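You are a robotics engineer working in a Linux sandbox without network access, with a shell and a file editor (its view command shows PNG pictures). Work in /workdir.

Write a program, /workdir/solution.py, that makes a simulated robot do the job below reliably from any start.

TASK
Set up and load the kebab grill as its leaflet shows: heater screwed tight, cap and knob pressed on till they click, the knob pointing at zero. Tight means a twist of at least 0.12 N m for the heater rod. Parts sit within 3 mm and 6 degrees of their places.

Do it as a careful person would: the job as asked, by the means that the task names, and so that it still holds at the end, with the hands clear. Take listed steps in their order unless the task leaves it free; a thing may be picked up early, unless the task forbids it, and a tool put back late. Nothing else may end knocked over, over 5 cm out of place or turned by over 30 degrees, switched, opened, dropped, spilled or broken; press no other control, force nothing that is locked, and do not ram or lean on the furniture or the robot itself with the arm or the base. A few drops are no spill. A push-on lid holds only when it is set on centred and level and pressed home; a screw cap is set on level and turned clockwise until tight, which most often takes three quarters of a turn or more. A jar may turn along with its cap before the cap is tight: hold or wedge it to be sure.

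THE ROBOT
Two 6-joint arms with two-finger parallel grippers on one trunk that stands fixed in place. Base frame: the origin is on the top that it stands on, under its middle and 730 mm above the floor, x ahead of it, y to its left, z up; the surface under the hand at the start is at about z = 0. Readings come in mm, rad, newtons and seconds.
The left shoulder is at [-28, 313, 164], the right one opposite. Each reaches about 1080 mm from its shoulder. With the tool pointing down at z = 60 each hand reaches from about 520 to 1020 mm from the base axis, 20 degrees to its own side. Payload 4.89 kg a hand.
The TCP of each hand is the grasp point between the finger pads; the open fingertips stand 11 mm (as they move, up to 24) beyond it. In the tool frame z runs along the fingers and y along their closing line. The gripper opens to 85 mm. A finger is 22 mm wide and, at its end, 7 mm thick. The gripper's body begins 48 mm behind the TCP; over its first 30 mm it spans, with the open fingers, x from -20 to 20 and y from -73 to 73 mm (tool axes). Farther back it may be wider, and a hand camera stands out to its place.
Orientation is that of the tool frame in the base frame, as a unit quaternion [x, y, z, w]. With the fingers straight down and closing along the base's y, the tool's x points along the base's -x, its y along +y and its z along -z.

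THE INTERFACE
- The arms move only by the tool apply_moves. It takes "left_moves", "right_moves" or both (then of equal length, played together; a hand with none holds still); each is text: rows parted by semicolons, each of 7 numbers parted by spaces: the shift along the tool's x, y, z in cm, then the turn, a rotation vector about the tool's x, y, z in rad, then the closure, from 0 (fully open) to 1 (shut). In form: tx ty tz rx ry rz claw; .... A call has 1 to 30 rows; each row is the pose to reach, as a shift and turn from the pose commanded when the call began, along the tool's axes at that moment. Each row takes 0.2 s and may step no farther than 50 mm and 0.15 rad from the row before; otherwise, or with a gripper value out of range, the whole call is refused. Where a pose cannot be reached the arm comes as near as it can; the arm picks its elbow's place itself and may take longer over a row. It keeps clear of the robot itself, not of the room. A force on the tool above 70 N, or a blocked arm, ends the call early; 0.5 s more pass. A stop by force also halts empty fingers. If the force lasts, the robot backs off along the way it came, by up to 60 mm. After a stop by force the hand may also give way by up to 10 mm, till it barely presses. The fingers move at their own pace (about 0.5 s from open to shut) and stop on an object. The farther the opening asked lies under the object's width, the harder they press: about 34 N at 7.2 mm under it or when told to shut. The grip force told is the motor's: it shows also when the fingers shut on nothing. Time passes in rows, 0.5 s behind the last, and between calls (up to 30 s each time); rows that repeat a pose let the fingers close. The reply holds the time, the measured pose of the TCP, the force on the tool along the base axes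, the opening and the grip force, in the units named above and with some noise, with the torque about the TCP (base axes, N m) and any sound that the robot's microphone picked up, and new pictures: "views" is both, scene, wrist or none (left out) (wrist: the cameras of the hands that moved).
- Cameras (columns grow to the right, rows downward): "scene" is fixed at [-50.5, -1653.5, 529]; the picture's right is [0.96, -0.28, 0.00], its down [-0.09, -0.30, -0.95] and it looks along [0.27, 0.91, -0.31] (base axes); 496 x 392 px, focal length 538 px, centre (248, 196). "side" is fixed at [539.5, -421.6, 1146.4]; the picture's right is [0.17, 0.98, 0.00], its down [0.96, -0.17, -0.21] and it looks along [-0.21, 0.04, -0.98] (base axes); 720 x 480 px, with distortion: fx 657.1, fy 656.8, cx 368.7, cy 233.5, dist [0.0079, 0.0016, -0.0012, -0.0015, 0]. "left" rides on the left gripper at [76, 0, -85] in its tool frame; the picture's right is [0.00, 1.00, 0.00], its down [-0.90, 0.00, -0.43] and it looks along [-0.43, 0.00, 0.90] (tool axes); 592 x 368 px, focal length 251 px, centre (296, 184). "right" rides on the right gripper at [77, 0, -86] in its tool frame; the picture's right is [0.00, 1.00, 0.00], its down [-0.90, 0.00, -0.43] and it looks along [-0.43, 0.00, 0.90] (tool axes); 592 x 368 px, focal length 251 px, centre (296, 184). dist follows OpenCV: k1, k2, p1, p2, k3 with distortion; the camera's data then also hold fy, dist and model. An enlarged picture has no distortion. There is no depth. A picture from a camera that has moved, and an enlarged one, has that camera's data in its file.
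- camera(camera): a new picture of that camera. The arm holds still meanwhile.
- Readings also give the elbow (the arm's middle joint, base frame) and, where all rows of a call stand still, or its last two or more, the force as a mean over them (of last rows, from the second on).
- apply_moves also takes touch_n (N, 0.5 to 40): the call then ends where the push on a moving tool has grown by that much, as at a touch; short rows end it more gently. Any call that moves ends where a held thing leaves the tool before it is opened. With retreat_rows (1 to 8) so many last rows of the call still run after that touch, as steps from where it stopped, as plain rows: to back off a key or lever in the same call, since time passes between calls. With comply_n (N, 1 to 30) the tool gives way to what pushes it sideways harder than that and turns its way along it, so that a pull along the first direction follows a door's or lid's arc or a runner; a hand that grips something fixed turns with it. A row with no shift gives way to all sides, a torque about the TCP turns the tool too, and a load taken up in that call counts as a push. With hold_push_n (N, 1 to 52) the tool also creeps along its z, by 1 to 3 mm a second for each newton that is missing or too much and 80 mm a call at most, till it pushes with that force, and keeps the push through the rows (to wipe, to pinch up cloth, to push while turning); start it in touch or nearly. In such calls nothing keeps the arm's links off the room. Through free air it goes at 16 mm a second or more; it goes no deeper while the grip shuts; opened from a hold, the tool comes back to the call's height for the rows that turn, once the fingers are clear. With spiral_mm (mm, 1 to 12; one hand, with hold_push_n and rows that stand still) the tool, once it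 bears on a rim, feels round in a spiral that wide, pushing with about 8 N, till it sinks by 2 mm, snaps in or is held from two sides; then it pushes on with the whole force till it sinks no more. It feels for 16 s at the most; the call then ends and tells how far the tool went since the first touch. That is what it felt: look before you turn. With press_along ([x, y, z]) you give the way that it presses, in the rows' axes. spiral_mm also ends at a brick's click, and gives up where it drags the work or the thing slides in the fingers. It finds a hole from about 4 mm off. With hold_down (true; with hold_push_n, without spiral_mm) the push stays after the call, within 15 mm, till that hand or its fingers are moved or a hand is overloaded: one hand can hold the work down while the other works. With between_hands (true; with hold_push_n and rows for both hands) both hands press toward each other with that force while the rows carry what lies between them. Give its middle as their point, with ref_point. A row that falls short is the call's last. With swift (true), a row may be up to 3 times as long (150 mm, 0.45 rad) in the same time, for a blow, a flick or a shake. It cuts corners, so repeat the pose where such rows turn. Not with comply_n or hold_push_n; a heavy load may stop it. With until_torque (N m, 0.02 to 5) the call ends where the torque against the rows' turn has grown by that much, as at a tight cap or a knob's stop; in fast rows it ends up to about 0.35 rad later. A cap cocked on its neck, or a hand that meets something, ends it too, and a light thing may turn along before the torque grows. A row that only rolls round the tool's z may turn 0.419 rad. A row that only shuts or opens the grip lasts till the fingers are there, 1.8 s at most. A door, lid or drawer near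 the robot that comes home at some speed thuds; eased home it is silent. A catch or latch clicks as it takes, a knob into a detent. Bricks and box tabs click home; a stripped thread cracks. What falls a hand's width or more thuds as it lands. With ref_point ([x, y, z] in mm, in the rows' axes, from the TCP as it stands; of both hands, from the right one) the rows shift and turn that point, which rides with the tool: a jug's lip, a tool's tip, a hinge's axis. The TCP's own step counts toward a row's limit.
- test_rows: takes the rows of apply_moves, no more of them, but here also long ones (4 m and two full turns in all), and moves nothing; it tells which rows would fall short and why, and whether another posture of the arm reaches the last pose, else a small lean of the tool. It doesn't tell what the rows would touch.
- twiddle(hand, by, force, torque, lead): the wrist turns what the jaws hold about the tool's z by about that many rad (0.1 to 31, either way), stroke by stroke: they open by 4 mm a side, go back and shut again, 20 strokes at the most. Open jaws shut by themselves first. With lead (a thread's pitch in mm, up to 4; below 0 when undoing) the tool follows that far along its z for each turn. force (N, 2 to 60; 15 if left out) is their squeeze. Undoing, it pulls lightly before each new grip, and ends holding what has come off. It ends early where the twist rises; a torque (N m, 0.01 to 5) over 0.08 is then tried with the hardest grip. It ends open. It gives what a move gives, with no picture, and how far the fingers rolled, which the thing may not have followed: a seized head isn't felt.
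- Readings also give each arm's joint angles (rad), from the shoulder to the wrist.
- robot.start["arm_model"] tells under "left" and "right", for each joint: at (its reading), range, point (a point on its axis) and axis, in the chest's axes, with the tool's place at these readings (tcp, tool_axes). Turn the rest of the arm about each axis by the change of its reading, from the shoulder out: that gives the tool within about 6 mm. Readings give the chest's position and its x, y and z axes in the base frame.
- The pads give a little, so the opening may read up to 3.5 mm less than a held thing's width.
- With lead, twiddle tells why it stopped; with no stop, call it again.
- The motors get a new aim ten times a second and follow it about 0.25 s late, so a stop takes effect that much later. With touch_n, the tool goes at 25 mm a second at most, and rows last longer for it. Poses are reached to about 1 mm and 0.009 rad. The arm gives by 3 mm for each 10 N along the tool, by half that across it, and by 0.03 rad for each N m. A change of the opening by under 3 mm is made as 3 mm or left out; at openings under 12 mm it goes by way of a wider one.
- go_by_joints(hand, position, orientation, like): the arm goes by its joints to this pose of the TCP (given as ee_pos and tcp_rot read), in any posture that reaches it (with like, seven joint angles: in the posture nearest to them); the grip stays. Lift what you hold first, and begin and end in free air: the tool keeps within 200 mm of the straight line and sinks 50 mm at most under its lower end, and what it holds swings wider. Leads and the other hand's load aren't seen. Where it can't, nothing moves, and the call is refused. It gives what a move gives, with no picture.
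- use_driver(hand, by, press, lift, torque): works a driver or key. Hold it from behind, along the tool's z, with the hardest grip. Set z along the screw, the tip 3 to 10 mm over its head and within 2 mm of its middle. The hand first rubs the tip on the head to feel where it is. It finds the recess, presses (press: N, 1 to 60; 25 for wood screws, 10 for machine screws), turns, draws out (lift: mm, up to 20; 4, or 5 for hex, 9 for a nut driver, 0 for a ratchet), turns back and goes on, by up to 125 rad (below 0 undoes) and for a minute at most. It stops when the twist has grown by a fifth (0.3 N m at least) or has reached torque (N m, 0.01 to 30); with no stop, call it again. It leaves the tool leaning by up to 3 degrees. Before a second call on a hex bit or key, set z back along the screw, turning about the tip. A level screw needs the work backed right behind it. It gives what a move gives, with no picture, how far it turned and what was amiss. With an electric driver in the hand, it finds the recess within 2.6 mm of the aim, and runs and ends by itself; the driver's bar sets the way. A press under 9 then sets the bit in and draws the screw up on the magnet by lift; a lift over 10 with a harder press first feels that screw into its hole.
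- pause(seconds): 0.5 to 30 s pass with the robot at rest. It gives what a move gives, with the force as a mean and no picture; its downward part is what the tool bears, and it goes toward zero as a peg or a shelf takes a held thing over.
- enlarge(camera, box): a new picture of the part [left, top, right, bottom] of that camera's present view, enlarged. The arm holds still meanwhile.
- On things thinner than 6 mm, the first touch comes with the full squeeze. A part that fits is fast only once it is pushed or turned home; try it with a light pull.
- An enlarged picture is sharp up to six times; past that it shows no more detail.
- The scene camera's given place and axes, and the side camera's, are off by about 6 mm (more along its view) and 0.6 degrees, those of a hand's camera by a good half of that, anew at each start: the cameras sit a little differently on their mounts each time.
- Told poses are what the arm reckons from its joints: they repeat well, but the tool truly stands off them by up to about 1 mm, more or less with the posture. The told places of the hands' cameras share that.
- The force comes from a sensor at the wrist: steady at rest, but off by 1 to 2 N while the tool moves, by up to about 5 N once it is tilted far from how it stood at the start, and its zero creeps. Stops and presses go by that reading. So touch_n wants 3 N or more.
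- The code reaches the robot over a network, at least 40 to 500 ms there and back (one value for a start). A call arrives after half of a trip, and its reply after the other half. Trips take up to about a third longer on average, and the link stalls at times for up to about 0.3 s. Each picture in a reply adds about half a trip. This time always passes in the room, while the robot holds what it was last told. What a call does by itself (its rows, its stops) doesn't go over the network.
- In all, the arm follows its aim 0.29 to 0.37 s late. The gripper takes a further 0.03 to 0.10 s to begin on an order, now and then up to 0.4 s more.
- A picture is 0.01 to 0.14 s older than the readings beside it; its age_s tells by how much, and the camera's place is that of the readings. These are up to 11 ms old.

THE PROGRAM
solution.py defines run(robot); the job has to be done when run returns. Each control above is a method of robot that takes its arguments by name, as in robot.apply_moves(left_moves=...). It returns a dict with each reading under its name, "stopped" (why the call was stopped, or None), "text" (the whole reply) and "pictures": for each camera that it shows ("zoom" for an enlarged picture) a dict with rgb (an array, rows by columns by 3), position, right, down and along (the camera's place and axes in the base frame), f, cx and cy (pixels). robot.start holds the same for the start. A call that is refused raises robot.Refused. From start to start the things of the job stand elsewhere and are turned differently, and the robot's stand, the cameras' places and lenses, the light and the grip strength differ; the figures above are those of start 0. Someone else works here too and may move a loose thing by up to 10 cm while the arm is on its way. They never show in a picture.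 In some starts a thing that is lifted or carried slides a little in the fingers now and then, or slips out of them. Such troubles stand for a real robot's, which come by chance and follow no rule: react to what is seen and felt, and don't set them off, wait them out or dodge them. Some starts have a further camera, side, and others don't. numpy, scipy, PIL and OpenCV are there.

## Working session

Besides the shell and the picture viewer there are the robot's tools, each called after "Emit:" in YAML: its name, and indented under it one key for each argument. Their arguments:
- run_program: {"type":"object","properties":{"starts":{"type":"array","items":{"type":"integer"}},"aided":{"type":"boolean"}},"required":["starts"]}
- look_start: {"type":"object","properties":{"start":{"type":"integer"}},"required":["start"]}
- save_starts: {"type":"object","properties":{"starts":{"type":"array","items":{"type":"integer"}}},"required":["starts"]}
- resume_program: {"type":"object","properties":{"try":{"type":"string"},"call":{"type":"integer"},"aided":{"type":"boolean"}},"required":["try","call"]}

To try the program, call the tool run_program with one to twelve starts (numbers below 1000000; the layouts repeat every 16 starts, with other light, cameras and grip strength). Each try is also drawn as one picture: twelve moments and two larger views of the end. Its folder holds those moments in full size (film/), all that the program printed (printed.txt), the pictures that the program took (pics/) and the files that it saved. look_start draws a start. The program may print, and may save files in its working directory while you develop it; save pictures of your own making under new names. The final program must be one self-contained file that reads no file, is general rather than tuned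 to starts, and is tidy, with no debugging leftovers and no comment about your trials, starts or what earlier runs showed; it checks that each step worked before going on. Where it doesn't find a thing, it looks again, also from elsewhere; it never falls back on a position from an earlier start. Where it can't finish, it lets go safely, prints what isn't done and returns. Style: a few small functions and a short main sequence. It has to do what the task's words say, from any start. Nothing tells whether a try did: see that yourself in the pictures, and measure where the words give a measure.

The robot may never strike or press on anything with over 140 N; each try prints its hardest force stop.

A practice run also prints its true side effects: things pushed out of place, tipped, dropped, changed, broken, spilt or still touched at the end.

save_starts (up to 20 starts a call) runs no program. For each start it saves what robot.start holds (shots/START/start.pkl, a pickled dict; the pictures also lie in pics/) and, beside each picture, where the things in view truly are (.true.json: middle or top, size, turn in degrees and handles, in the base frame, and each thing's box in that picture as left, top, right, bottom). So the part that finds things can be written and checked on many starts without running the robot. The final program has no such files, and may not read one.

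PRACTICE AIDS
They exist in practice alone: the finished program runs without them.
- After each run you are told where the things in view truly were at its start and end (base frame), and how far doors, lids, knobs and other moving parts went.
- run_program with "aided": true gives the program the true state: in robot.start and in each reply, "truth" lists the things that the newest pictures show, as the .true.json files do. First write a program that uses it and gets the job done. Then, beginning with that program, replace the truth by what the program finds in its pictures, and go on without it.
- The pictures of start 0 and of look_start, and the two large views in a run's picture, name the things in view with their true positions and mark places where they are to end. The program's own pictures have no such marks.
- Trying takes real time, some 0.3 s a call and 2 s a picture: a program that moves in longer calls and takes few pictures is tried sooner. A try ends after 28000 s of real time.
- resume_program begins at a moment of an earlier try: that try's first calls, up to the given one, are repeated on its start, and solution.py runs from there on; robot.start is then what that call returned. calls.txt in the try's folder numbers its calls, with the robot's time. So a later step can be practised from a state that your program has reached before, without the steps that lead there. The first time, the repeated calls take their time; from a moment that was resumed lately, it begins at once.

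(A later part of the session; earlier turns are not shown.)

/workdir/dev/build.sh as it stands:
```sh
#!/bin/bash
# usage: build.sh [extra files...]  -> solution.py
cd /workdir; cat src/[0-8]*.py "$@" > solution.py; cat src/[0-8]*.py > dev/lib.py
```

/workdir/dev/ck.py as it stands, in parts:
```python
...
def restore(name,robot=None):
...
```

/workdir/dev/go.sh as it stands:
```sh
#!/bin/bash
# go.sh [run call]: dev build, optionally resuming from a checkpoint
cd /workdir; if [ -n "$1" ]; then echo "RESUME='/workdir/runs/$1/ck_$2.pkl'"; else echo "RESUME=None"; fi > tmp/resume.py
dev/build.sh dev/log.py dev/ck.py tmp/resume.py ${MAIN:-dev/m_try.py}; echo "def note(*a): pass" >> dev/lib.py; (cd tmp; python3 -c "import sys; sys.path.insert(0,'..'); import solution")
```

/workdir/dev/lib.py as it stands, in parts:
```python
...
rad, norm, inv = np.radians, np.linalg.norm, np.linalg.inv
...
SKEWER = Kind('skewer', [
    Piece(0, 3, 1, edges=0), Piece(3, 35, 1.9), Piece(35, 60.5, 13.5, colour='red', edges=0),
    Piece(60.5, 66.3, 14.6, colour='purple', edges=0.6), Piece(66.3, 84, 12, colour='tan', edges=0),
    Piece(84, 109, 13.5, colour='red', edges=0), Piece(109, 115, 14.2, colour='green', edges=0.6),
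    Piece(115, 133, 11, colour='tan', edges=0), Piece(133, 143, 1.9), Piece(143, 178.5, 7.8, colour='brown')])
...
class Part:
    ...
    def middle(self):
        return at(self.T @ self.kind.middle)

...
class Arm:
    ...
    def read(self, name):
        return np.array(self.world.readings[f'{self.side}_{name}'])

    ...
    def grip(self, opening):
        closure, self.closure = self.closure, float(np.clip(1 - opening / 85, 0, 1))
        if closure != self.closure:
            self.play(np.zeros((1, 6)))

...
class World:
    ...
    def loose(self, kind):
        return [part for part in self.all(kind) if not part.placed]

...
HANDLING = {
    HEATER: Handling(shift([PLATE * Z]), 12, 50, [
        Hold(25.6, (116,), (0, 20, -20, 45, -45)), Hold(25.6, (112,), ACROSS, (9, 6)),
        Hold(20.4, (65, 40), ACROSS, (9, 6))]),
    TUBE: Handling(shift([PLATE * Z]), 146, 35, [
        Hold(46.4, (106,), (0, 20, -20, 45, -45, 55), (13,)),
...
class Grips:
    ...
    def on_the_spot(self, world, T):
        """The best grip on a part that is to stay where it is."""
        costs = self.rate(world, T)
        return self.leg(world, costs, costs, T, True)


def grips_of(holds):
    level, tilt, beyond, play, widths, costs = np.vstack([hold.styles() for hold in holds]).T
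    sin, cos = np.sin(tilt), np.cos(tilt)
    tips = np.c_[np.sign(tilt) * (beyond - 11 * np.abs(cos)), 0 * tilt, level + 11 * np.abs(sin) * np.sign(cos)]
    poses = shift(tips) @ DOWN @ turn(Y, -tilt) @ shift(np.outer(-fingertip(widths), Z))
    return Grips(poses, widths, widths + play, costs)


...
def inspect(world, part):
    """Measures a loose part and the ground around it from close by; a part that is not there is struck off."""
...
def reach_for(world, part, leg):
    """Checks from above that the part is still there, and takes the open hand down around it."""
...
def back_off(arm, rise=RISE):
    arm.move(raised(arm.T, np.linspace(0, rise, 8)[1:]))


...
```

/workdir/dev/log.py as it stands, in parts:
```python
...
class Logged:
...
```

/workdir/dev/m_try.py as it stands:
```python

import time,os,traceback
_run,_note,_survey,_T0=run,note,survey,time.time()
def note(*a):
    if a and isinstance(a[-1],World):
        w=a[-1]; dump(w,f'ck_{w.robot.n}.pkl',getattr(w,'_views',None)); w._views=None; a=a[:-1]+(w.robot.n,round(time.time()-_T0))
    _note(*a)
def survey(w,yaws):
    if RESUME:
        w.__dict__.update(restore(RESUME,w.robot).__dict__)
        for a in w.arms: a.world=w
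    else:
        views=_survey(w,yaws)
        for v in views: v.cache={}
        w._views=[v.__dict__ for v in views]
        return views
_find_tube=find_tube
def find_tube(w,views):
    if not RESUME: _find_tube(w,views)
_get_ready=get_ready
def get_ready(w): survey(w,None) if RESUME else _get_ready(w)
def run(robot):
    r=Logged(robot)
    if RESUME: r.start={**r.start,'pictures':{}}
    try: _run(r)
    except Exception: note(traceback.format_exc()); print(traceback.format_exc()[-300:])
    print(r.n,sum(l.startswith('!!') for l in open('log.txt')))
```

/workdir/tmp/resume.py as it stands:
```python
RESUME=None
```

```bash
cd /workdir/dev; ls ../runs/055_start146 | grep ck_ | sort -t_ -k2 -n | head -3; cat > m_exp.py <<'E'

PLAN={(403,-654):[21,17.7,14.6,11.5],(352,-853):[21,17.7,14.6,9.7],(227,-607):[21,17.7,14.6,11.5,8.4,0],(401,-609):[21,17.7,14.6,0],(153,-752):[21,17.7,11.5],(163,-819):[21,17.7,9.7]}
def run(robot):
    r=Logged(robot); r.start={**r.start,'pictures':{}}
    import glob
    w=restore(sorted(glob.glob('/workdir/runs/055_start146/ck_*.pkl'),key=lambda s:int(s.split('_')[-1][:-4]))[0],r)
    for where,steps in PLAN.items():
        part=min(w.loose(SKEWER),key=lambda p:norm(p.middle[:2]-where))
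        try:
            inspect(w,part)
            leg=grips_of(HANDLING[SKEWER].holds[:2]).on_the_spot(w,part.T)
            reach_for(w,part,leg); a=leg.arm
            for _ in range(6):
                out=[]
                for s in steps: a.grip(s); out.append((float(a.read('opening')),float(a.read('gripper_force'))))
                a.grip(leg.opening)
            back_off(a)
            print(where,a.side,out[2:])
        except Trouble as t: print(where,t)
E
MAIN=dev/m_exp.py ./go.sh
```

```text
ck_102.pkl
ck_143.pkl
ck_181.pkl
```

Emit:
resume_program:
  try: "055_start146"
  call: 102

```text
start 146: the program ran to its end; ended at 586 s after 227 calls; force stops 0; side effects: grill skewer1 broken; grill skewer2 broken; picture: runs/058_start146/film.png
truly, at the start (base frame, mm): grill base middle [343.0, -395.0, 38.0], turned -90.0 degrees; drip cup middle [527.0, -42.0, 9.0], turned -68.0 degrees; lamb skewer middle [403.0, -654.0, 15.0], turned -58.0 degrees; drip cup middle [318.0, -211.0, 19.0], turned 171.0 degrees; lamb skewer middle [352.0, -853.0, 15.0], turned 175.0 degrees; drip cup middle [163.0, -201.0, 9.0], turned -67.0 degrees; lamb skewer middle [227.0, -607.0, 29.0], turned 75.0 degrees; drip cup middle [73.0, -84.0, 9.0], turned 143.0 degrees; lamb skewer middle [148.0, -593.0, 15.0], turned -30.0 degrees; drip cup middle [237.0, -82.0, 19.0], turned 90.0 degrees; lamb skewer middle [401.0, -609.0, 15.0], turned -71.0 degrees; drip cup middle [444.0, 95.0, 9.0], turned 4.0 degrees; lamb skewer middle [153.0, -752.0, 15.0], turned -143.0 degrees; drip cup middle [181.0, 15.0, 14.0], turned 4.0 degrees; lamb skewer middle [163.0, -819.0, 15.0], turned 59.0 degrees; drip cup middle [313.0, -11.0, 19.0], turned 90.0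 degrees
truly, at the end (base frame, mm): grill base middle [343.0, -395.0, 38.0], turned -90.0 degrees; drip cup middle [527.0, -42.0, 9.0], turned -68.0 degrees; lamb skewer middle [403.0, -654.0, 15.0], turned -58.0 degrees; drip cup middle [318.0, -211.0, 19.0], turned 171.0 degrees; lamb skewer middle [354.0, -853.0, 15.0], turned 176.0 degrees; drip cup middle [163.0, -201.0, 9.0], turned -67.0 degrees; lamb skewer middle [224.0, -607.0, 28.0], turned 80.0 degrees; drip cup middle [73.0, -84.0, 9.0], turned 143.0 degrees; lamb skewer middle [148.0, -593.0, 15.0], turned -30.0 degrees; drip cup middle [237.0, -82.0, 19.0], turned 90.0 degrees; lamb skewer middle [401.0, -610.0, 15.0], turned -70.0 degrees; drip cup middle [444.0, 95.0, 9.0], turned 4.0 degrees; lamb skewer middle [155.0, -750.0, 15.0], turned -142.0 degrees; drip cup middle [181.0, 15.0, 14.0], turned 4.0 degrees; lamb skewer middle [110.0, -805.0, 15.0], turned 60.0 degrees; drip cup middle [313.0, -11.0, 19.0], turned 90.0 degrees
(403, -654) the skewer is out of reach
(352, -853) right [(15.4, 1.7), (14.4, 18.8)]
(227, -607) right [(14.7, 0.2), (14.1, 13.0), (13.4, 31.7), (13.4, 32.2)]
(401, -609) right [(15.4, 2.0), (14.4, 29.9)]
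(153, -752) right [(15.7, 19.0)]
(163, -819) right [(9.9, 0.1)]
```

```bash
cd /workdir/dev; sed -i 's/^PLAN=.*/PLAN={(163,-819):[0],(401,-609):[0],(153,-752):[0],(352,-853):[21,17.7,14.6,11.5]}/; s/out\[2:\]/out[-2:]/; s/range(6)/range(4)/' m_exp.py; MAIN=dev/m_exp.py ./go.sh
```

```text
(no output)
```

Emit:
resume_program:
  try: "055_start146"
  call: 102

```text
start 146: the program ran to its end; ended at 410 s after 102 calls; force stops 0; side effects: grill skewer4 broken; picture: runs/059_start146/film.png
truly, at the start (base frame, mm): grill base middle [343.0, -395.0, 38.0], turned -90.0 degrees; drip cup middle [527.0, -42.0, 9.0], turned -68.0 degrees; lamb skewer middle [403.0, -654.0, 15.0], turned -58.0 degrees; drip cup middle [318.0, -211.0, 19.0], turned 171.0 degrees; lamb skewer middle [352.0, -853.0, 15.0], turned 175.0 degrees; drip cup middle [163.0, -201.0, 9.0], turned -67.0 degrees; lamb skewer middle [227.0, -607.0, 29.0], turned 75.0 degrees; drip cup middle [73.0, -84.0, 9.0], turned 143.0 degrees; lamb skewer middle [148.0, -593.0, 15.0], turned -30.0 degrees; drip cup middle [237.0, -82.0, 19.0], turned 90.0 degrees; lamb skewer middle [401.0, -609.0, 15.0], turned -71.0 degrees; drip cup middle [444.0, 95.0, 9.0], turned 4.0 degrees; lamb skewer middle [153.0, -752.0, 15.0], turned -143.0 degrees; drip cup middle [181.0, 15.0, 14.0], turned 4.0 degrees; lamb skewer middle [163.0, -819.0, 15.0], turned 59.0 degrees; drip cup middle [313.0, -11.0, 19.0], turned 90.0 degrees
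truly, at the end (base frame, mm): grill base middle [343.0, -395.0, 38.0], turned -90.0 degrees; drip cup middle [527.0, -42.0, 9.0], turned -68.0 degrees; lamb skewer middle [403.0, -654.0, 15.0], turned -58.0 degrees; drip cup middle [318.0, -211.0, 19.0], turned 171.0 degrees; lamb skewer middle [353.0, -853.0, 15.0], turned 176.0 degrees; drip cup middle [163.0, -201.0, 9.0], turned -67.0 degrees; lamb skewer middle [227.0, -607.0, 29.0], turned 75.0 degrees; drip cup middle [73.0, -84.0, 9.0], turned 143.0 degrees; lamb skewer middle [148.0, -593.0, 15.0], turned -30.0 degrees; drip cup middle [237.0, -82.0, 19.0], turned 90.0 degrees; lamb skewer middle [402.0, -610.0, 14.0], turned -71.0 degrees; drip cup middle [444.0, 95.0, 9.0], turned 4.0 degrees; lamb skewer middle [154.0, -752.0, 15.0], turned -143.0 degrees; drip cup middle [181.0, 15.0, 14.0], turned 4.0 degrees; lamb skewer middle [110.0, -805.0, 15.0], turned 60.0 degrees; drip cup middle [313.0, -11.0, 19.0], turned 90.0 degrees
(163, -819) right [(0.0, 25.8)]
(401, -609) right [(14.1, 32.1)]
(153, -752) right [(14.7, 31.4)]
(352, -853) right [(16.0, 6.9), (15.7, 19.7)]
```

```bash
cd /workdir/dev; cat > _a.py <<'E'
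import re,glob
def grips(r):
    out=[]
    for l in open(r+'/log.txt'):
        if l.startswith('check '): out.append([l.split()[1]])
        elif out and (m:=re.match(r'#(\d+) apply_moves (\w+)  rows=1 last=\[0.00 0.00 0.00 0.00 0.00 0.00 ([\d.]+)\] t=.* p=\[(.*?)\].* o=([\d.]+) g=([\d.]+)',l)) and float(m[6])>1:
            if len(out[-1])==1: out[-1].append([round(float(x)) for x in m[4].split(',')])
            out[-1].append(f'{m[5]}/{float(m[6]):.0f}')
    return out
for r in ('057','058','059'):
    for g in grips(f'/workdir/runs/{r}_start146'): print(r,*g[1:])
for r in sorted(glob.glob('/workdir/runs/05[125]_*')):
    st=[l.split()[1] for l in open(r+'/log.txt') if l.startswith('strength')]
    if float(st[0])<35: print(r[-3:],st,*[g[2] for g in grips(r) if g[0]=='skewer' and len(g)>2 and float(g[2].split('/')[0])<20])
E
python3 _a.py
```

```text
057 [301, -580, 54] 14.4/18 14.4/18 14.4/19 14.4/19
057 [465, -586, 27] 14.7/19 14.4/18 14.7/18 14.4/18
057 [112, -702, 30] 15.4/20 15.4/22 15.4/22 15.4/22
057 [223, -849, 29] 14.4/18 14.4/18 14.4/18 14.4/19
057 [365, -768, 32] 14.4/18 14.4/18 14.1/19 14.1/19
058 [363, -787, 30] 16.0/6 14.4/18 15.4/1 14.4/19 14.7/2 14.4/20 14.7/2 14.4/18 14.4/19 15.4/2 14.4/19
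058 [300, -580, 54] 16.3/7 15.7/18 14.1/32 14.1/32 14.1/12 14.1/32 13.4/32 14.1/12 13.4/32 13.4/32 14.1/12 13.4/32 13.4/32 14.1/12 13.4/31 13.4/32 14.1/13 13.4/32 13.4/32
058 [479, -572, 31] 16.0/6 14.7/27 15.7/4 14.4/30 15.4/2 14.4/29 15.4/2 14.4/29 15.4/3 14.4/25 15.4/2 14.4/30
058 [112, -702, 30] 15.7/20 15.7/19 15.7/19 15.7/20 15.7/19 15.7/19
058
059 [222, -853, 30] 0.0/26 0.0/26 0.0/26 0.0/26
059 [479, -572, 31] 14.7/32 14.1/32 14.1/32 14.1/32
059 [112, -702, 30] 14.7/32 14.7/32 14.7/31 14.7/31
059 [363, -786, 30] 16.0/7 15.7/18 16.0/7 15.7/17 16.0/7 15.7/18 16.0/7 15.7/20
130 ['30.9', '31.1'] 16.0/22 15.6/23 16.0/22 15.6/24 15.6/20 16.0/22 14.8/18 15.2/18 15.6/22 15.6/22 15.6/22 16.0/24
144 ['22.7', '23.7'] 16.0/20 15.5/29 16.0/29 15.5/29 16.0/19 16.0/29 16.0/29 15.5/20 16.0/29 15.5/29 16.0/20 16.0/29
145 ['29.0', '28.6'] 16.0/19 16.0/18 16.0/21 15.7/18 16.0/21 16.0/20 16.0/20 16.0/21 16.0/21
152 ['32.3', '33.3'] 15.9/18 15.9/17 15.9/17 15.9/15 15.9/17 15.9/17 15.9/16 15.9/16 15.9/16 15.9/16
137 ['33.4', '28.9'] 16.0/20 16.0/20 16.0/19 16.0/20 16.0/19 16.0/20 16.0/19 15.5/17 16.0/19 15.5/18 16.0/19
138 ['34.4', '30.2'] 15.7/25 16.0/25 16.0/22 15.7/21 16.0/21 15.7/25 15.7/22 15.1/24 15.1/24 15.7/25 15.7/21 16.0/25 15.7/25 15.7/26 16.0/20
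142 ['24.4', '24.9'] 16.0/20 16.0/19 16.0/20 16.0/20 16.0/19 16.0/20 16.0/18 16.0/19 16.0/18 16.0/18 16.0/18 16.0/18 16.0/20 16.0/18
146 ['25.8', '24.6'] 14.4/18 14.7/19 14.4/19 14.4/18 14.7/19 14.4/18 14.7/20 15.4/21 14.1/18 14.1/17 14.4/19 14.7/19
148 ['26.8', '28.4'] 16.0/22 16.0/21 15.6/22 14.8/18 15.6/22 15.6/22 16.0/23 16.0/22 15.2/22 15.6/22
150 ['34.0', '35.1'] 15.2/22 15.2/24 15.6/22 15.2/21 15.2/22 15.2/24 15.2/21 15.2/22 15.2/24 15.6/26 15.2/21 15.2/25 15.6/26 15.2/21 15.2/22
170 ['34.2', '34.8'] 15.6/22 16.0/24 15.6/27 15.6/26 15.6/20 15.6/26 16.0/25 15.6/22 15.2/21 15.6/26 15.6/22 15.6/22 15.6/24 15.6/27 15.6/25
184 ['20.5', '20.2'] 15.8/20 15.8/20 15.8/16 15.8/18 15.8/18 15.8/15 15.8/17 15.8/16 15.8/18 15.8/17 15.8/17
```

```bash
cd /workdir; ls; ls dev src; wc -l src/*.py; cat dev/m_exp.py; cat dev/go.sh; cat dev/build.sh
```

```text
dev
pics
runs
shots
solution.py
src
start0
tmp
dev:
__pycache__
_a.py
_b.py
_e.py
_k.py
bench_route.py
body.py
build.sh
c.sh
cases.py
ck.py
data.py
ed.py
ex.py
final.py
fits.py
go.sh
grips.py
hands.py
keep.py
kin.py
lg.sh
lib.py
log.py
m_collect.py
m_exp.py
m_stock.py
m_survey.py
m_test.py
m_try.py
m_x.py
m_y.py
m_z.py
mont.py
replay.py
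s.sh
st.py
t.sh
why.py

src:
10_base.py
20_view.py
30_see.py
35_detect.py
40_arm.py
50_world.py
55_survey.py
60_plan.py
70_hand.py
80_steps.py
   187 src/10_base.py
    99 src/20_view.py
   268 src/30_see.py
    82 src/35_detect.py
   243 src/40_arm.py
   215 src/50_world.py
    78 src/55_survey.py
   251 src/60_plan.py
   240 src/70_hand.py
   402 src/80_steps.py
  2065 total

PLAN={(163,-819):[0],(401,-609):[0],(153,-752):[0],(352,-853):[21,17.7,14.6,11.5]}
def run(robot):
    r=Logged(robot); r.start={**r.start,'pictures':{}}
    import glob
    w=restore(sorted(glob.glob('/workdir/runs/055_start146/ck_*.pkl'),key=lambda s:int(s.split('_')[-1][:-4]))[0],r)
    for where,steps in PLAN.items():
        part=min(w.loose(SKEWER),key=lambda p:norm(p.middle[:2]-where))
        try:
            inspect(w,part)
            leg=grips_of(HANDLING[SKEWER].holds[:2]).on_the_spot(w,part.T)
            reach_for(w,part,leg); a=leg.arm
            for _ in range(4):
                out=[]
                for s in steps: a.grip(s); out.append((float(a.read('opening')),float(a.read('gripper_force'))))
                a.grip(leg.opening)
            back_off(a)
            print(where,a.side,out[-2:])
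        except Trouble as t: print(where,t)
#!/bin/bash
# go.sh [run call]: dev build, optionally resuming from a checkpoint
cd /workdir; if [ -n "$1" ]; then echo "RESUME='/workdir/runs/$1/ck_$2.pkl'"; else echo "RESUME=None"; fi > tmp/resume.py
dev/build.sh dev/log.py dev/ck.py tmp/resume.py ${MAIN:-dev/m_try.py}; echo "def note(*a): pass" >> dev/lib.py; (cd tmp; python3 -c "import sys; sys.path.insert(0,'..'); import solution")
#!/bin/bash
# usage: build.sh [extra files...]  -> solution.py
cd /workdir; cat src/[0-8]*.py "$@" > solution.py; cat src/[0-8]*.py > dev/lib.py
```

```bash
cd /workdir; cat src/10_base.py src/40_arm.py
```

```text
"""Sets up and loads the kebab grill: heater, glass tube, cap, drip cups, skewers, knob.

Lengths are in mm, angles in rad, and a pose is a 4 x 4 matrix (or a stack of them) in the base frame.
"""
from contextlib import contextmanager, suppress
from dataclasses import dataclass, replace
from functools import lru_cache
from itertools import product

import cv2
import numpy as np
from scipy import ndimage
from scipy.optimize import least_squares
from scipy.spatial.transform import Rotation

cv2.setNumThreads(1)
X, Y, Z = np.eye(3)
rad, norm, inv = np.radians, np.linalg.norm, np.linalg.inv
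rng = np.random.default_rng(0)


class Trouble(Exception):
    """A step did not work, but may be tried again."""


# ---------------------------------------------------------------- geometry

def pose(axes=np.eye(3), place=(0, 0, 0)):
    axes, place = np.asarray(axes, float), np.asarray(place, float)
    T = np.zeros(np.broadcast_shapes(axes.shape[:-2], place.shape[:-1]) + (4, 4))
    T[..., :3, :3], T[..., :3, 3], T[..., 3, 3] = axes, place, 1
    return T


def shift(offset):
    return pose(place=offset)


def turn(axis, angle=1.0):
    vector = np.asarray(angle, float)[..., None] * axis
    return pose(Rotation.from_rotvec(vector.reshape(-1, 3)).as_matrix().reshape(vector.shape + (3,)))


def at(T):
    return T[..., :3, 3]


def axis_of(T):
    return T[..., :3, 2]


def apply(T, points):
    return points @ np.swapaxes(T[..., :3, :3], -1, -2) + T[..., None, :3, 3]


def dot(a, b):
    return (a * b).sum(-1)


def unit(v):
    return v / (norm(v, axis=-1, keepdims=True) + 1e-9)


def pointing(axis, place=(0, 0, 0), towards=(0.0007, 0.0011, 1)):
    """The pose whose z is the given axis and whose x is nearest to `towards`."""
    z = unit(np.asarray(axis, float))
    y = unit(np.cross(z, towards))
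    return pose(np.stack([np.cross(y, z), y, z], -1), place)


def rotvec(T):
    return Rotation.from_matrix(T[..., :3, :3]).as_rotvec()


def grid(*ranges):
    return np.stack(np.meshgrid(*ranges, indexing='ij'), -1).reshape(-1, len(ranges))


def circle(n):
    return np.arange(n) * 2 * np.pi / n


def ring(n):
    """Level unit vectors all round."""
    return np.c_[np.cos(circle(n)), np.sin(circle(n)), np.zeros(n)]


def cylinder(start, end, radius):
    return np.r_[start, end, radius]


def cylinder_distance(points, cylinders):
    """Distance from each point to the nearest of the solid cylinders."""
    start, end, radius = cylinders[:, :3], cylinders[:, 3:6], cylinders[:, 6]
    middle, axis, half = (start + end) / 2, unit(end - start), norm(end - start, axis=1) / 2
    along = points @ axis.T - dot(middle, axis)
    squared = dot(points, points)[..., None] - 2 * points @ middle.T + dot(middle, middle) - along ** 2
    a, r = np.abs(along) - half, np.sqrt(np.maximum(squared, 0)) - radius
    return np.where((a > 0) & (r > 0), np.sqrt(a * a + r * r), np.maximum(a, r)).min(-1)


# ---------------------------------------------------------------- the robot's body

MIRROR = {'right': np.array([1, 1, 1]), 'left': np.array([1, -1, 1])}
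SHOULDER = np.array([60, -420, 164.0])
UPPER, FORE, SIDEWAYS, WRIST, TOOL = 425, 392, 134, 100, 242
LIMITS = np.array([[-2.9, 2.9], [-1.6, 1.9], [0.25, 2.8], [-1.1, 4.7], [0.2, 2.9], [-2.9, 2.9]])
MAST = np.array([cylinder((12, 0, 0), (12, 0, 100), 48), cylinder((75, 0, 105), (-85, 0, 105), 32),
                 cylinder((14, 0, 110), (-180, 0, 860), 22), cylinder((-170, -130, 860), (-170, 130, 860), 90)])
FEET = np.array([cylinder(SHOULDER * m * (1, 1, 0), SHOULDER * m - 76 * Z, 102) for m in MIRROR.values()])
CAMERA = pose([[0, -0.903, -0.43], [1, 0, 0], [0, -0.43, 0.903]], (77, 0, -86))
DOWN = turn(Y, np.pi)


def skeleton(side, q):
    """The arm's links as (start, end, radius), from the foot to the flange, and the tool's pose."""
    yaw, lean, bend, pitch, tilt, roll = np.moveaxis(np.asarray(q, float)[..., None], -2, 0)
    ahead = np.cos(yaw) * X + np.sin(yaw) * Y
    side_way = np.cross(Z, ahead)

    def leaning(angle):
        return np.sin(angle) * ahead + np.cos(angle) * Z

    base = SHOULDER + 0 * ahead
    elbow = base + UPPER * leaning(lean)
    wrist = elbow + FORE * leaning(lean + bend)
    link = leaning(lean + bend - pitch + np.pi / 2)
    z = side_way * np.cos(tilt) - leaning(lean + bend - pitch) * np.sin(tilt)
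    x = -link * np.cos(roll) - np.cross(z, link) * np.sin(roll)
    knee = wrist + SIDEWAYS * side_way
    head = knee + WRIST * link
    links = [(base - 164 * Z, base + 10 * Z, 70), (base + 50 * side_way, base + 150 * side_way, 66),
             (base + 138 * side_way, elbow + 138 * side_way, 54), (elbow + 150 * side_way, elbow + 10 * side_way, 68),
             (elbow + 7 * side_way, wrist + 7 * side_way, 48), (wrist - 20 * side_way, knee, 48),
             (knee - 22 * link, head, 48), (head - 22 * z, head + 85 * z, 46)]
    m = MIRROR[side]
    tool = pose(np.stack([x * m, np.cross(z * m, x * m), z * m], -1), (head + TOOL * z) * m)
    return [(a * m, b * m, r) for a, b, r in links], tool


def joints_for(side, T):
    """Joint angles that put the tool at these poses, in the arm's usual posture; NaN where there are none."""
    m = MIRROR[side]
    x, z = T[..., :3, 0] * m, axis_of(T) * m
    head = at(T) * m - TOOL * z - SHOULDER
    with np.errstate(invalid='ignore', divide='ignore'):
        yaw = np.arctan2(head[..., 1], head[..., 0]) - np.arcsin(SIDEWAYS / np.hypot(head[..., 0], head[..., 1]))
        ahead = np.cos(yaw)[..., None] * X + np.sin(yaw)[..., None] * Y
        link = unit(np.cross(z, np.cross(Z, ahead)))
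        out, up = dot(head - WRIST * link, ahead), dot(head - WRIST * link, Z)
        bend = np.arccos((out ** 2 + up ** 2 - UPPER ** 2 - FORE ** 2) / (2 * UPPER * FORE))
        lean = np.arctan2(out, up) - np.arctan2(FORE * np.sin(bend), UPPER + FORE * np.cos(bend))
        q = np.stack([yaw, lean, bend, lean + bend - np.arctan2(-link[..., 2], dot(link, ahead)),
                      np.arccos(dot(z, np.cross(Z, ahead))), np.arctan2(-dot(x, np.cross(z, link)), -dot(x, link))], -1)
    q = (q - LIMITS.mean(1) + np.pi) % (2 * np.pi) - np.pi + LIMITS.mean(1)
    return np.where(((q >= LIMITS[:, 0]) & (q <= LIMITS[:, 1])).all(-1, keepdims=True), q, np.nan)


def fingertip(opening):
    """How far the fingertips stand beyond the TCP."""
    return 24 - 13 * (np.minimum(opening, 85) / 85) ** 2.5


def hand_spheres(opening):
    """Spheres (x, y, z, radius) that cover the gripper and its camera, in the tool's frame."""
    y, tip = opening / 2, fingertip(opening)
    outer = np.array([0, 53 + 11 * opening / 85, -62 - 24 * opening / 85, 16])
    finger = [(x, y + 3.3, tip - z, 3.5) for x in (-7.5, 0, 7.5) for z in (3.5, 11, 19, 28)]
    finger += [(x, y + 8, tip - z, 5.5) for x in (-3, 3) for z in (11, 20, 29)]
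    finger += [(x, y + out, tip - z, 12) for x in (-6, 6) for out, z in ((10, 43), (22, 50))]
    finger += [outer, (outer + (0, y + 22, tip - 50, 20)) / 2, (0, 15 + y / 3, -62, 21), (0, 27, -85, 21)]
    body = [(0, 0, -122, 44), (-44, 0, -94, 22), (-44, 0, -110, 22), (81, 0, -100, 24), (55, 0, -118, 12)]
    return np.vstack([finger, np.multiply(finger, (1, -1, 1, 1)), body])


def link_spheres(links):
    """Spheres along the moving links: their centres, radii and link numbers."""
    spheres = [(a + (b - a) * t, r, k) for k, ((a, b, r), n) in enumerate(zip(links, (0, 3, 8, 3, 9, 4, 3, 4)))
               for t in np.linspace(0, 1, n)]
    centres, radii, numbers = zip(*spheres)
    return np.stack(centres, -2), np.array(radii, float), np.array(numbers)


def segment_distance(points, start, end):
    span = (end - start)[..., None, :]
    offset = points - start[..., None, :]
    return norm(offset - np.clip(dot(offset, span) / dot(span, span), 0, 1)[..., None] * span, axis=-1)


# ---------------------------------------------------------------- the room and the arms

class Relief:
    """Heights over a grid of cells, and the distance from them."""

    def __init__(self, heights, corner, cell, reach):
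        self.heights, self.corner, self.cell = heights, np.r_[corner, 0], cell
        levels = np.arange(0, heights.max() + reach + cell, cell)
        flat = np.stack([cv2.distanceTransform(np.uint8(heights < z), cv2.DIST_L2, 5) for z in levels])
        flat = np.minimum(flat, reach / cell + 1) ** 2
        squared = flat.copy()
        for k in range(1, int(reach / cell) + 1):
            np.minimum(squared[k:], flat[:-k] + k * k, out=squared[k:])
        self.field = np.moveaxis((np.sqrt(squared) - 0.5) * cell, 0, -1)
        self.reach = reach

    def distance(self, points):
        cells = np.moveaxis((points - self.corner) / self.cell, -1, 0)
        distance = ndimage.map_coordinates(self.field, cells, order=1, cval=self.reach)
        return np.where(distance < self.reach - self.cell, distance, 1e3)

    def height(self, points):
        cells = np.moveaxis((points - self.corner)[..., :2] / self.cell, -1, 0)
        return ndimage.map_coordinates(self.heights, cells, order=0, cval=1e3)


class Arm:
    """One arm: its state, its camera, and its moves; `grasp` is the held part's pose in the tool's frame."""

    def __init__(self, world, side):
        self.world, self.side = world, side
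        self.mount = np.eye(4)
        self.held, self.grasp, self.width = None, np.eye(4), 0
        self.closure, self.strength, self.failed = 0.0, 50, []
        self.base = SHOULDER * MIRROR[side]

    def read(self, name):
        return np.array(self.world.readings[f'{self.side}_{name}'])

    @property
    def T(self):
        return pose(Rotation.from_quat(self.read('tcp_rot')).as_matrix(), self.read('ee_pos'))

    @property
    def q(self):
        return np.delete(self.read('joint angles'), 2)

    @property
    def other(self):
        return next(arm for arm in self.world.arms if arm is not self)

    @contextmanager
    def trying(self, tool):
        """Keeps a tool pose in mind as one to be avoided, if what is done there ends in trouble."""
        self.failed.append(tool)
        yield
        self.failed.pop()

    def spheres(self):
        centres, radii, _ = link_spheres(skeleton(self.side, self.q)[0])
        hand = hand_spheres(self.read('opening'))
        foot = [(*self.base[:2], z, 74) for z in (0, 50, 100, 164)]
        return np.vstack([foot, np.c_[centres, radii + 4], np.c_[apply(self.T, hand[:, :3]), hand[:, 3]]])

    def cylinders(self, q):
        links, tool = skeleton(self.side, q)
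        links.append((at(tool) - 110 * axis_of(tool), at(tool) - 10 * axis_of(tool), 100))
        links[2:] = [(a, b, r + 35) for a, b, r in links[2:]]
        return np.array([cylinder(a - 0.6 * r * unit(b - a), b + 0.6 * r * unit(b - a), r) for a, b, r in links])

    def yaw_towards(self, point):
        x, y, _ = (point - self.base) * MIRROR[self.side]
        return np.arctan2(y, x)

    def yaw_range(self, yaw, solids):
        """How far the shoulder can turn either way from a yaw before it meets one of the solids."""
        q = np.outer(np.arange(-2.9, 2.9, 0.05), np.eye(6)[0])
        centres, radii, numbers = link_spheres(skeleton(self.side, q)[0])
        blocked = q[(cylinder_distance(centres, solids) - radii)[:, numbers == 1].min(1) < 5, 0]
        return blocked[blocked < yaw].max(initial=-3), blocked[blocked >= yaw].min(initial=3)

    def resting(self):
        """Joint angles that keep the arm up, with its shoulder turned off the table as far as there is room."""
        yaws = 1.5, 1.1, 0.7, 0.3, -0.1, -0.9, -1.3, -2.2
        options = np.array([[yaw, -0.4, 0.9, 0.5, np.pi / 2, yaw] for yaw in yaws])
        low, high = self.yaw_range(self.q[0], self.world.solids())
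        room = self.clearance(options, self.world.obstacles(self, np.zeros((0, 7))), 85)
        return options[np.argmax(np.minimum(room, 10) + 1e4 * ((low < options[:, 0]) & (options[:, 0] < high)))]

    def rest(self):
        if np.abs(self.q - self.resting()).max() > 0.1:
            self.travel(self.resting())

    def gaps(self, q, distance, opening=None):
        """How far the spheres of arm, hand and load keep from the robot and from `distance`; their centres and radii.

        With an opening given, the hand counts as empty."""
        hand = hand_spheres(self.read('opening') if opening is None else opening)
        load = Part(self.held.kind, self.grasp).spheres() if self.held and opening is None else np.zeros((0, 4))
        load[:, 3] += 0.08 * norm(load[:, :3], axis=1)
        links, tool = skeleton(self.side, q)
        centres, radii, numbers = link_spheres(links)
        centres = np.concatenate([centres, apply(tool, hand[:, :3]), apply(tool, load[:, :3])], 1)
        radii, numbers = np.r_[radii, hand[:, 3], load[:, 3]], np.r_[numbers, [8] * len(hand), [9] * len(load)]
        gaps, own = distance(centres), numbers < 9
        gaps = np.minimum(gaps, np.where(own & (numbers >= 4), cylinder_distance(centres, FEET), np.inf))
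        for k, first, keep_out in ((0, 4, 8), (1, 5, 20), (2, 5, 20), (4, 7, 0)):
            a, b, r = links[k]
            from_link = segment_distance(centres, a, b) - r - keep_out * own
            gaps = np.minimum(gaps, np.where(numbers >= first, from_link, np.inf))
        head = (at(tool) - TOOL * axis_of(tool) - self.base) * MIRROR[self.side]
        gaps[:, 3] = np.minimum(gaps[:, 3], head[:, 0] * np.cos(q[:, 0]) + head[:, 1] * np.sin(q[:, 0]) + 20)
        return gaps - radii - np.clip(radii / 6 - 1, 0, 5), centres, radii

    def clearance(self, q, distance, opening=None):
        q = np.reshape(q, (-1, 6))
        return np.where(np.isfinite(q).all(1), self.gaps(np.nan_to_num(q), distance, opening)[0].min(1), -1e3)

    def move(self, targets, **options):
        """Plays tool poses as rows; the grip stays as self.closure says."""
        steps = inv(self.T) @ np.asarray(targets)
        return self.play(np.c_[at(steps) / 10, rotvec(steps)], **options)

    def play(self, rows, **options):
        text = ';'.join(' '.join(f'{v:.4f}' for v in (*row, self.closure)) for row in rows)
        return self.world.call('apply_moves', **{f'{self.side}_moves': text}, **options)

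    def follow(self, path, speed=32):
        """Goes along a path of joint angles, easing in and out."""
        for start, end in zip(path, path[1:]):
            tools = skeleton(self.side, np.linspace(start, end, 40))[1]
            steps = inv(tools[:-1]) @ tools[1:]
            pace = max(norm(at(steps), axis=1).max() / speed, norm(rotvec(steps), axis=1).max() / 0.12)
            count = int(39 * max(pace, np.abs(end - start).max() / 39 / 0.14)) + 3
            weights = np.minimum(np.minimum(np.arange(count) + 1, np.arange(count, 0, -1)) / 2.5, 1)
            tools = skeleton(self.side, start + (end - start) * (np.cumsum(weights) / weights.sum())[:, None])[1]
            for rows in np.array_split(tools, (count + 29) // 30):
                reply = self.move(rows)
                if reply['stopped'] or norm(at(self.T) - at(rows[-1])) > 12:
                    raise Trouble(f"the {self.side} arm was held up: {reply['stopped']}")

    def passage(self, ends, distance, margin):
        """A test of straight ways between joint angles; what lacks the margin at an end must gain it as it leaves."""
        tight, places, _ = self.gaps(ends, distance)
        tight = np.minimum(tight, np.maximum(tight.min(1, keepdims=True), 2)) - 1

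        def clear(q):
            gaps, centres, _ = self.gaps(q, distance)
            least = (tight + norm(centres[:, None] - places, axis=-1) / 10).min(1)
            return (gaps >= np.minimum(least, margin)).all()

        def free(a, b):
            if np.isnan(b).any():
                return False
            q = np.linspace(a, b, int(np.abs(b - a) @ (700, 700, 600, 400, 400, 200) / 15) + 2)
            return all(clear(q[k::4]) for k in range(min(4, len(q))))
        return free

    def sprout(self, tree, aim):
        """A branch of a tree and a random step on from it: of the joints towards an aim, or a small one of the tool."""
        if rng.random() < 0.6:
            branch = min(tree, key=lambda b: norm(b[-1] - aim))
            return branch, branch[-1] + (aim - branch[-1]) * min(1, rng.uniform(0.1, 0.8) / norm(aim - branch[-1]))
        branch, (step, swing) = tree[rng.integers(len(tree))], rng.normal(size=(2, 3))
        return branch, joints_for(self.side, shift(40 * step) @ skeleton(self.side, branch[-1])[1] @ turn(0.15 * swing))

    def route(self, goal, distance, margin):
        """A path of joint angles to the goal that keeps clear: straight, over the top, or by two random trees."""
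        start = self.q
        free, trees = self.passage(np.array([start, goal]), distance, margin), [[(start,)], [(goal,)]]
        for tree, rise in product(trees, (50, 110, 180)):
            q = joints_for(self.side, shift(rise * Z) @ skeleton(self.side, tree[0][0])[1])
            tree += [tree[-1] + (q,)] if free(tree[-1][-1], q) else []
        pairs = sorted(product(*trees), key=lambda pair: len(pair[0]) + len(pair[1]))
        path = next((a + b[::-1] for a, b in pairs if free(a[-1], b[-1])), None)
        for k in range(2000):
            if path:
                break
            grown, other = trees[k % 2], trees[1 - k % 2]
            aim = np.clip(start + (goal - start) * rng.random() + rng.normal(size=6) * (0.4 + k / 1000), *LIMITS.T)
            branch, q = self.sprout(grown, aim)
            if free(branch[-1], q):
                grown.append(branch + (q,))
                meeting = min(other, key=lambda b: norm(b[-1] - q))
                if free(q, meeting[-1]):
                    path = (grown[-1] + meeting[::-1])[::-1 if k % 2 else 1]
        if not path:
            return None
        short = [0]
        while short[-1] < len(path) - 1:
            i = short[-1]
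            short.append(next(j for j in range(len(path) - 1, i, -1) if j == i + 1 or free(path[i], path[j])))
        return [path[i] for i in short]

    def travel(self, goal):
        distance = self.world.obstacles(self, self.other.cylinders(self.other.q))
        path = np.isfinite(goal).all() and (self.route(goal, distance, 12) or self.route(goal, distance, 3))
        if not path:
            raise Trouble(f'no free way for the {self.side} arm')
        self.follow(path)

    def glide(self, target, step=20, **options):
        """Moves the tool in a straight line."""
        whole = inv(self.T) @ target
        count = int(max(norm(at(whole)) / step, norm(rotvec(whole)) / 0.08)) + 1
        share = np.linspace(0, 1, min(count, 30) + 1)[1:, None]
        return self.play(share * np.r_[at(whole) / 10, rotvec(whole)], **options)

    def grip(self, opening):
        closure, self.closure = self.closure, float(np.clip(1 - opening / 85, 0, 1))
        if closure != self.closure:
            self.play(np.zeros((1, 6)))

    def close_on(self, width, force):
        """Shuts the grip on a thing in stages, so that the fingers meet it slowly."""
        for opening in (width + 5, width + 1.7):
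            if self.read('opening') > opening + 2.5:
                self.grip(opening)
        self.grip(width - 7.2 * force / self.strength)
        self.width = width

    def holding(self):
        """The held part, where it is now."""
        return Part(self.held.kind, self.T @ self.grasp)

    def photo(self, points=None, least=0):
        """A view from the hand's camera: all of it, or enlarged around some points, to a field at least so wide."""
        self.world.call('pause', seconds=0.5)
        if points is None:
            picture = self.world.call('camera', camera=self.side)['pictures'][self.side]
        else:
            wide = self.world.wide[self.side]
            local = apply(inv(self.T @ CAMERA @ self.mount), np.reshape(points, (-1, 3)))
            size = np.array(wide['rgb'].shape[1::-1])
            pixels = np.clip((wide['cx'], wide['cy']) + wide['f'] * local[:, :2] / np.maximum(local[:, 2:], 1), 0, size)
            share = max(*(np.ptp(pixels, axis=0) / size * 1.15), least * wide['f'] / local[:, 2].mean() / size[0])
            half = size * np.clip(share, 1 / 6, 1) / 2
            centre = np.clip((pixels.min(0) + pixels.max(0)) / 2, half, size - half)
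            box = np.r_[centre - half, centre + half].round().astype(int).tolist()
            picture = self.world.call('enlarge', camera=self.side, box=box)['pictures']['zoom']
        return View(picture, self, self.world.robot_spheres())
```

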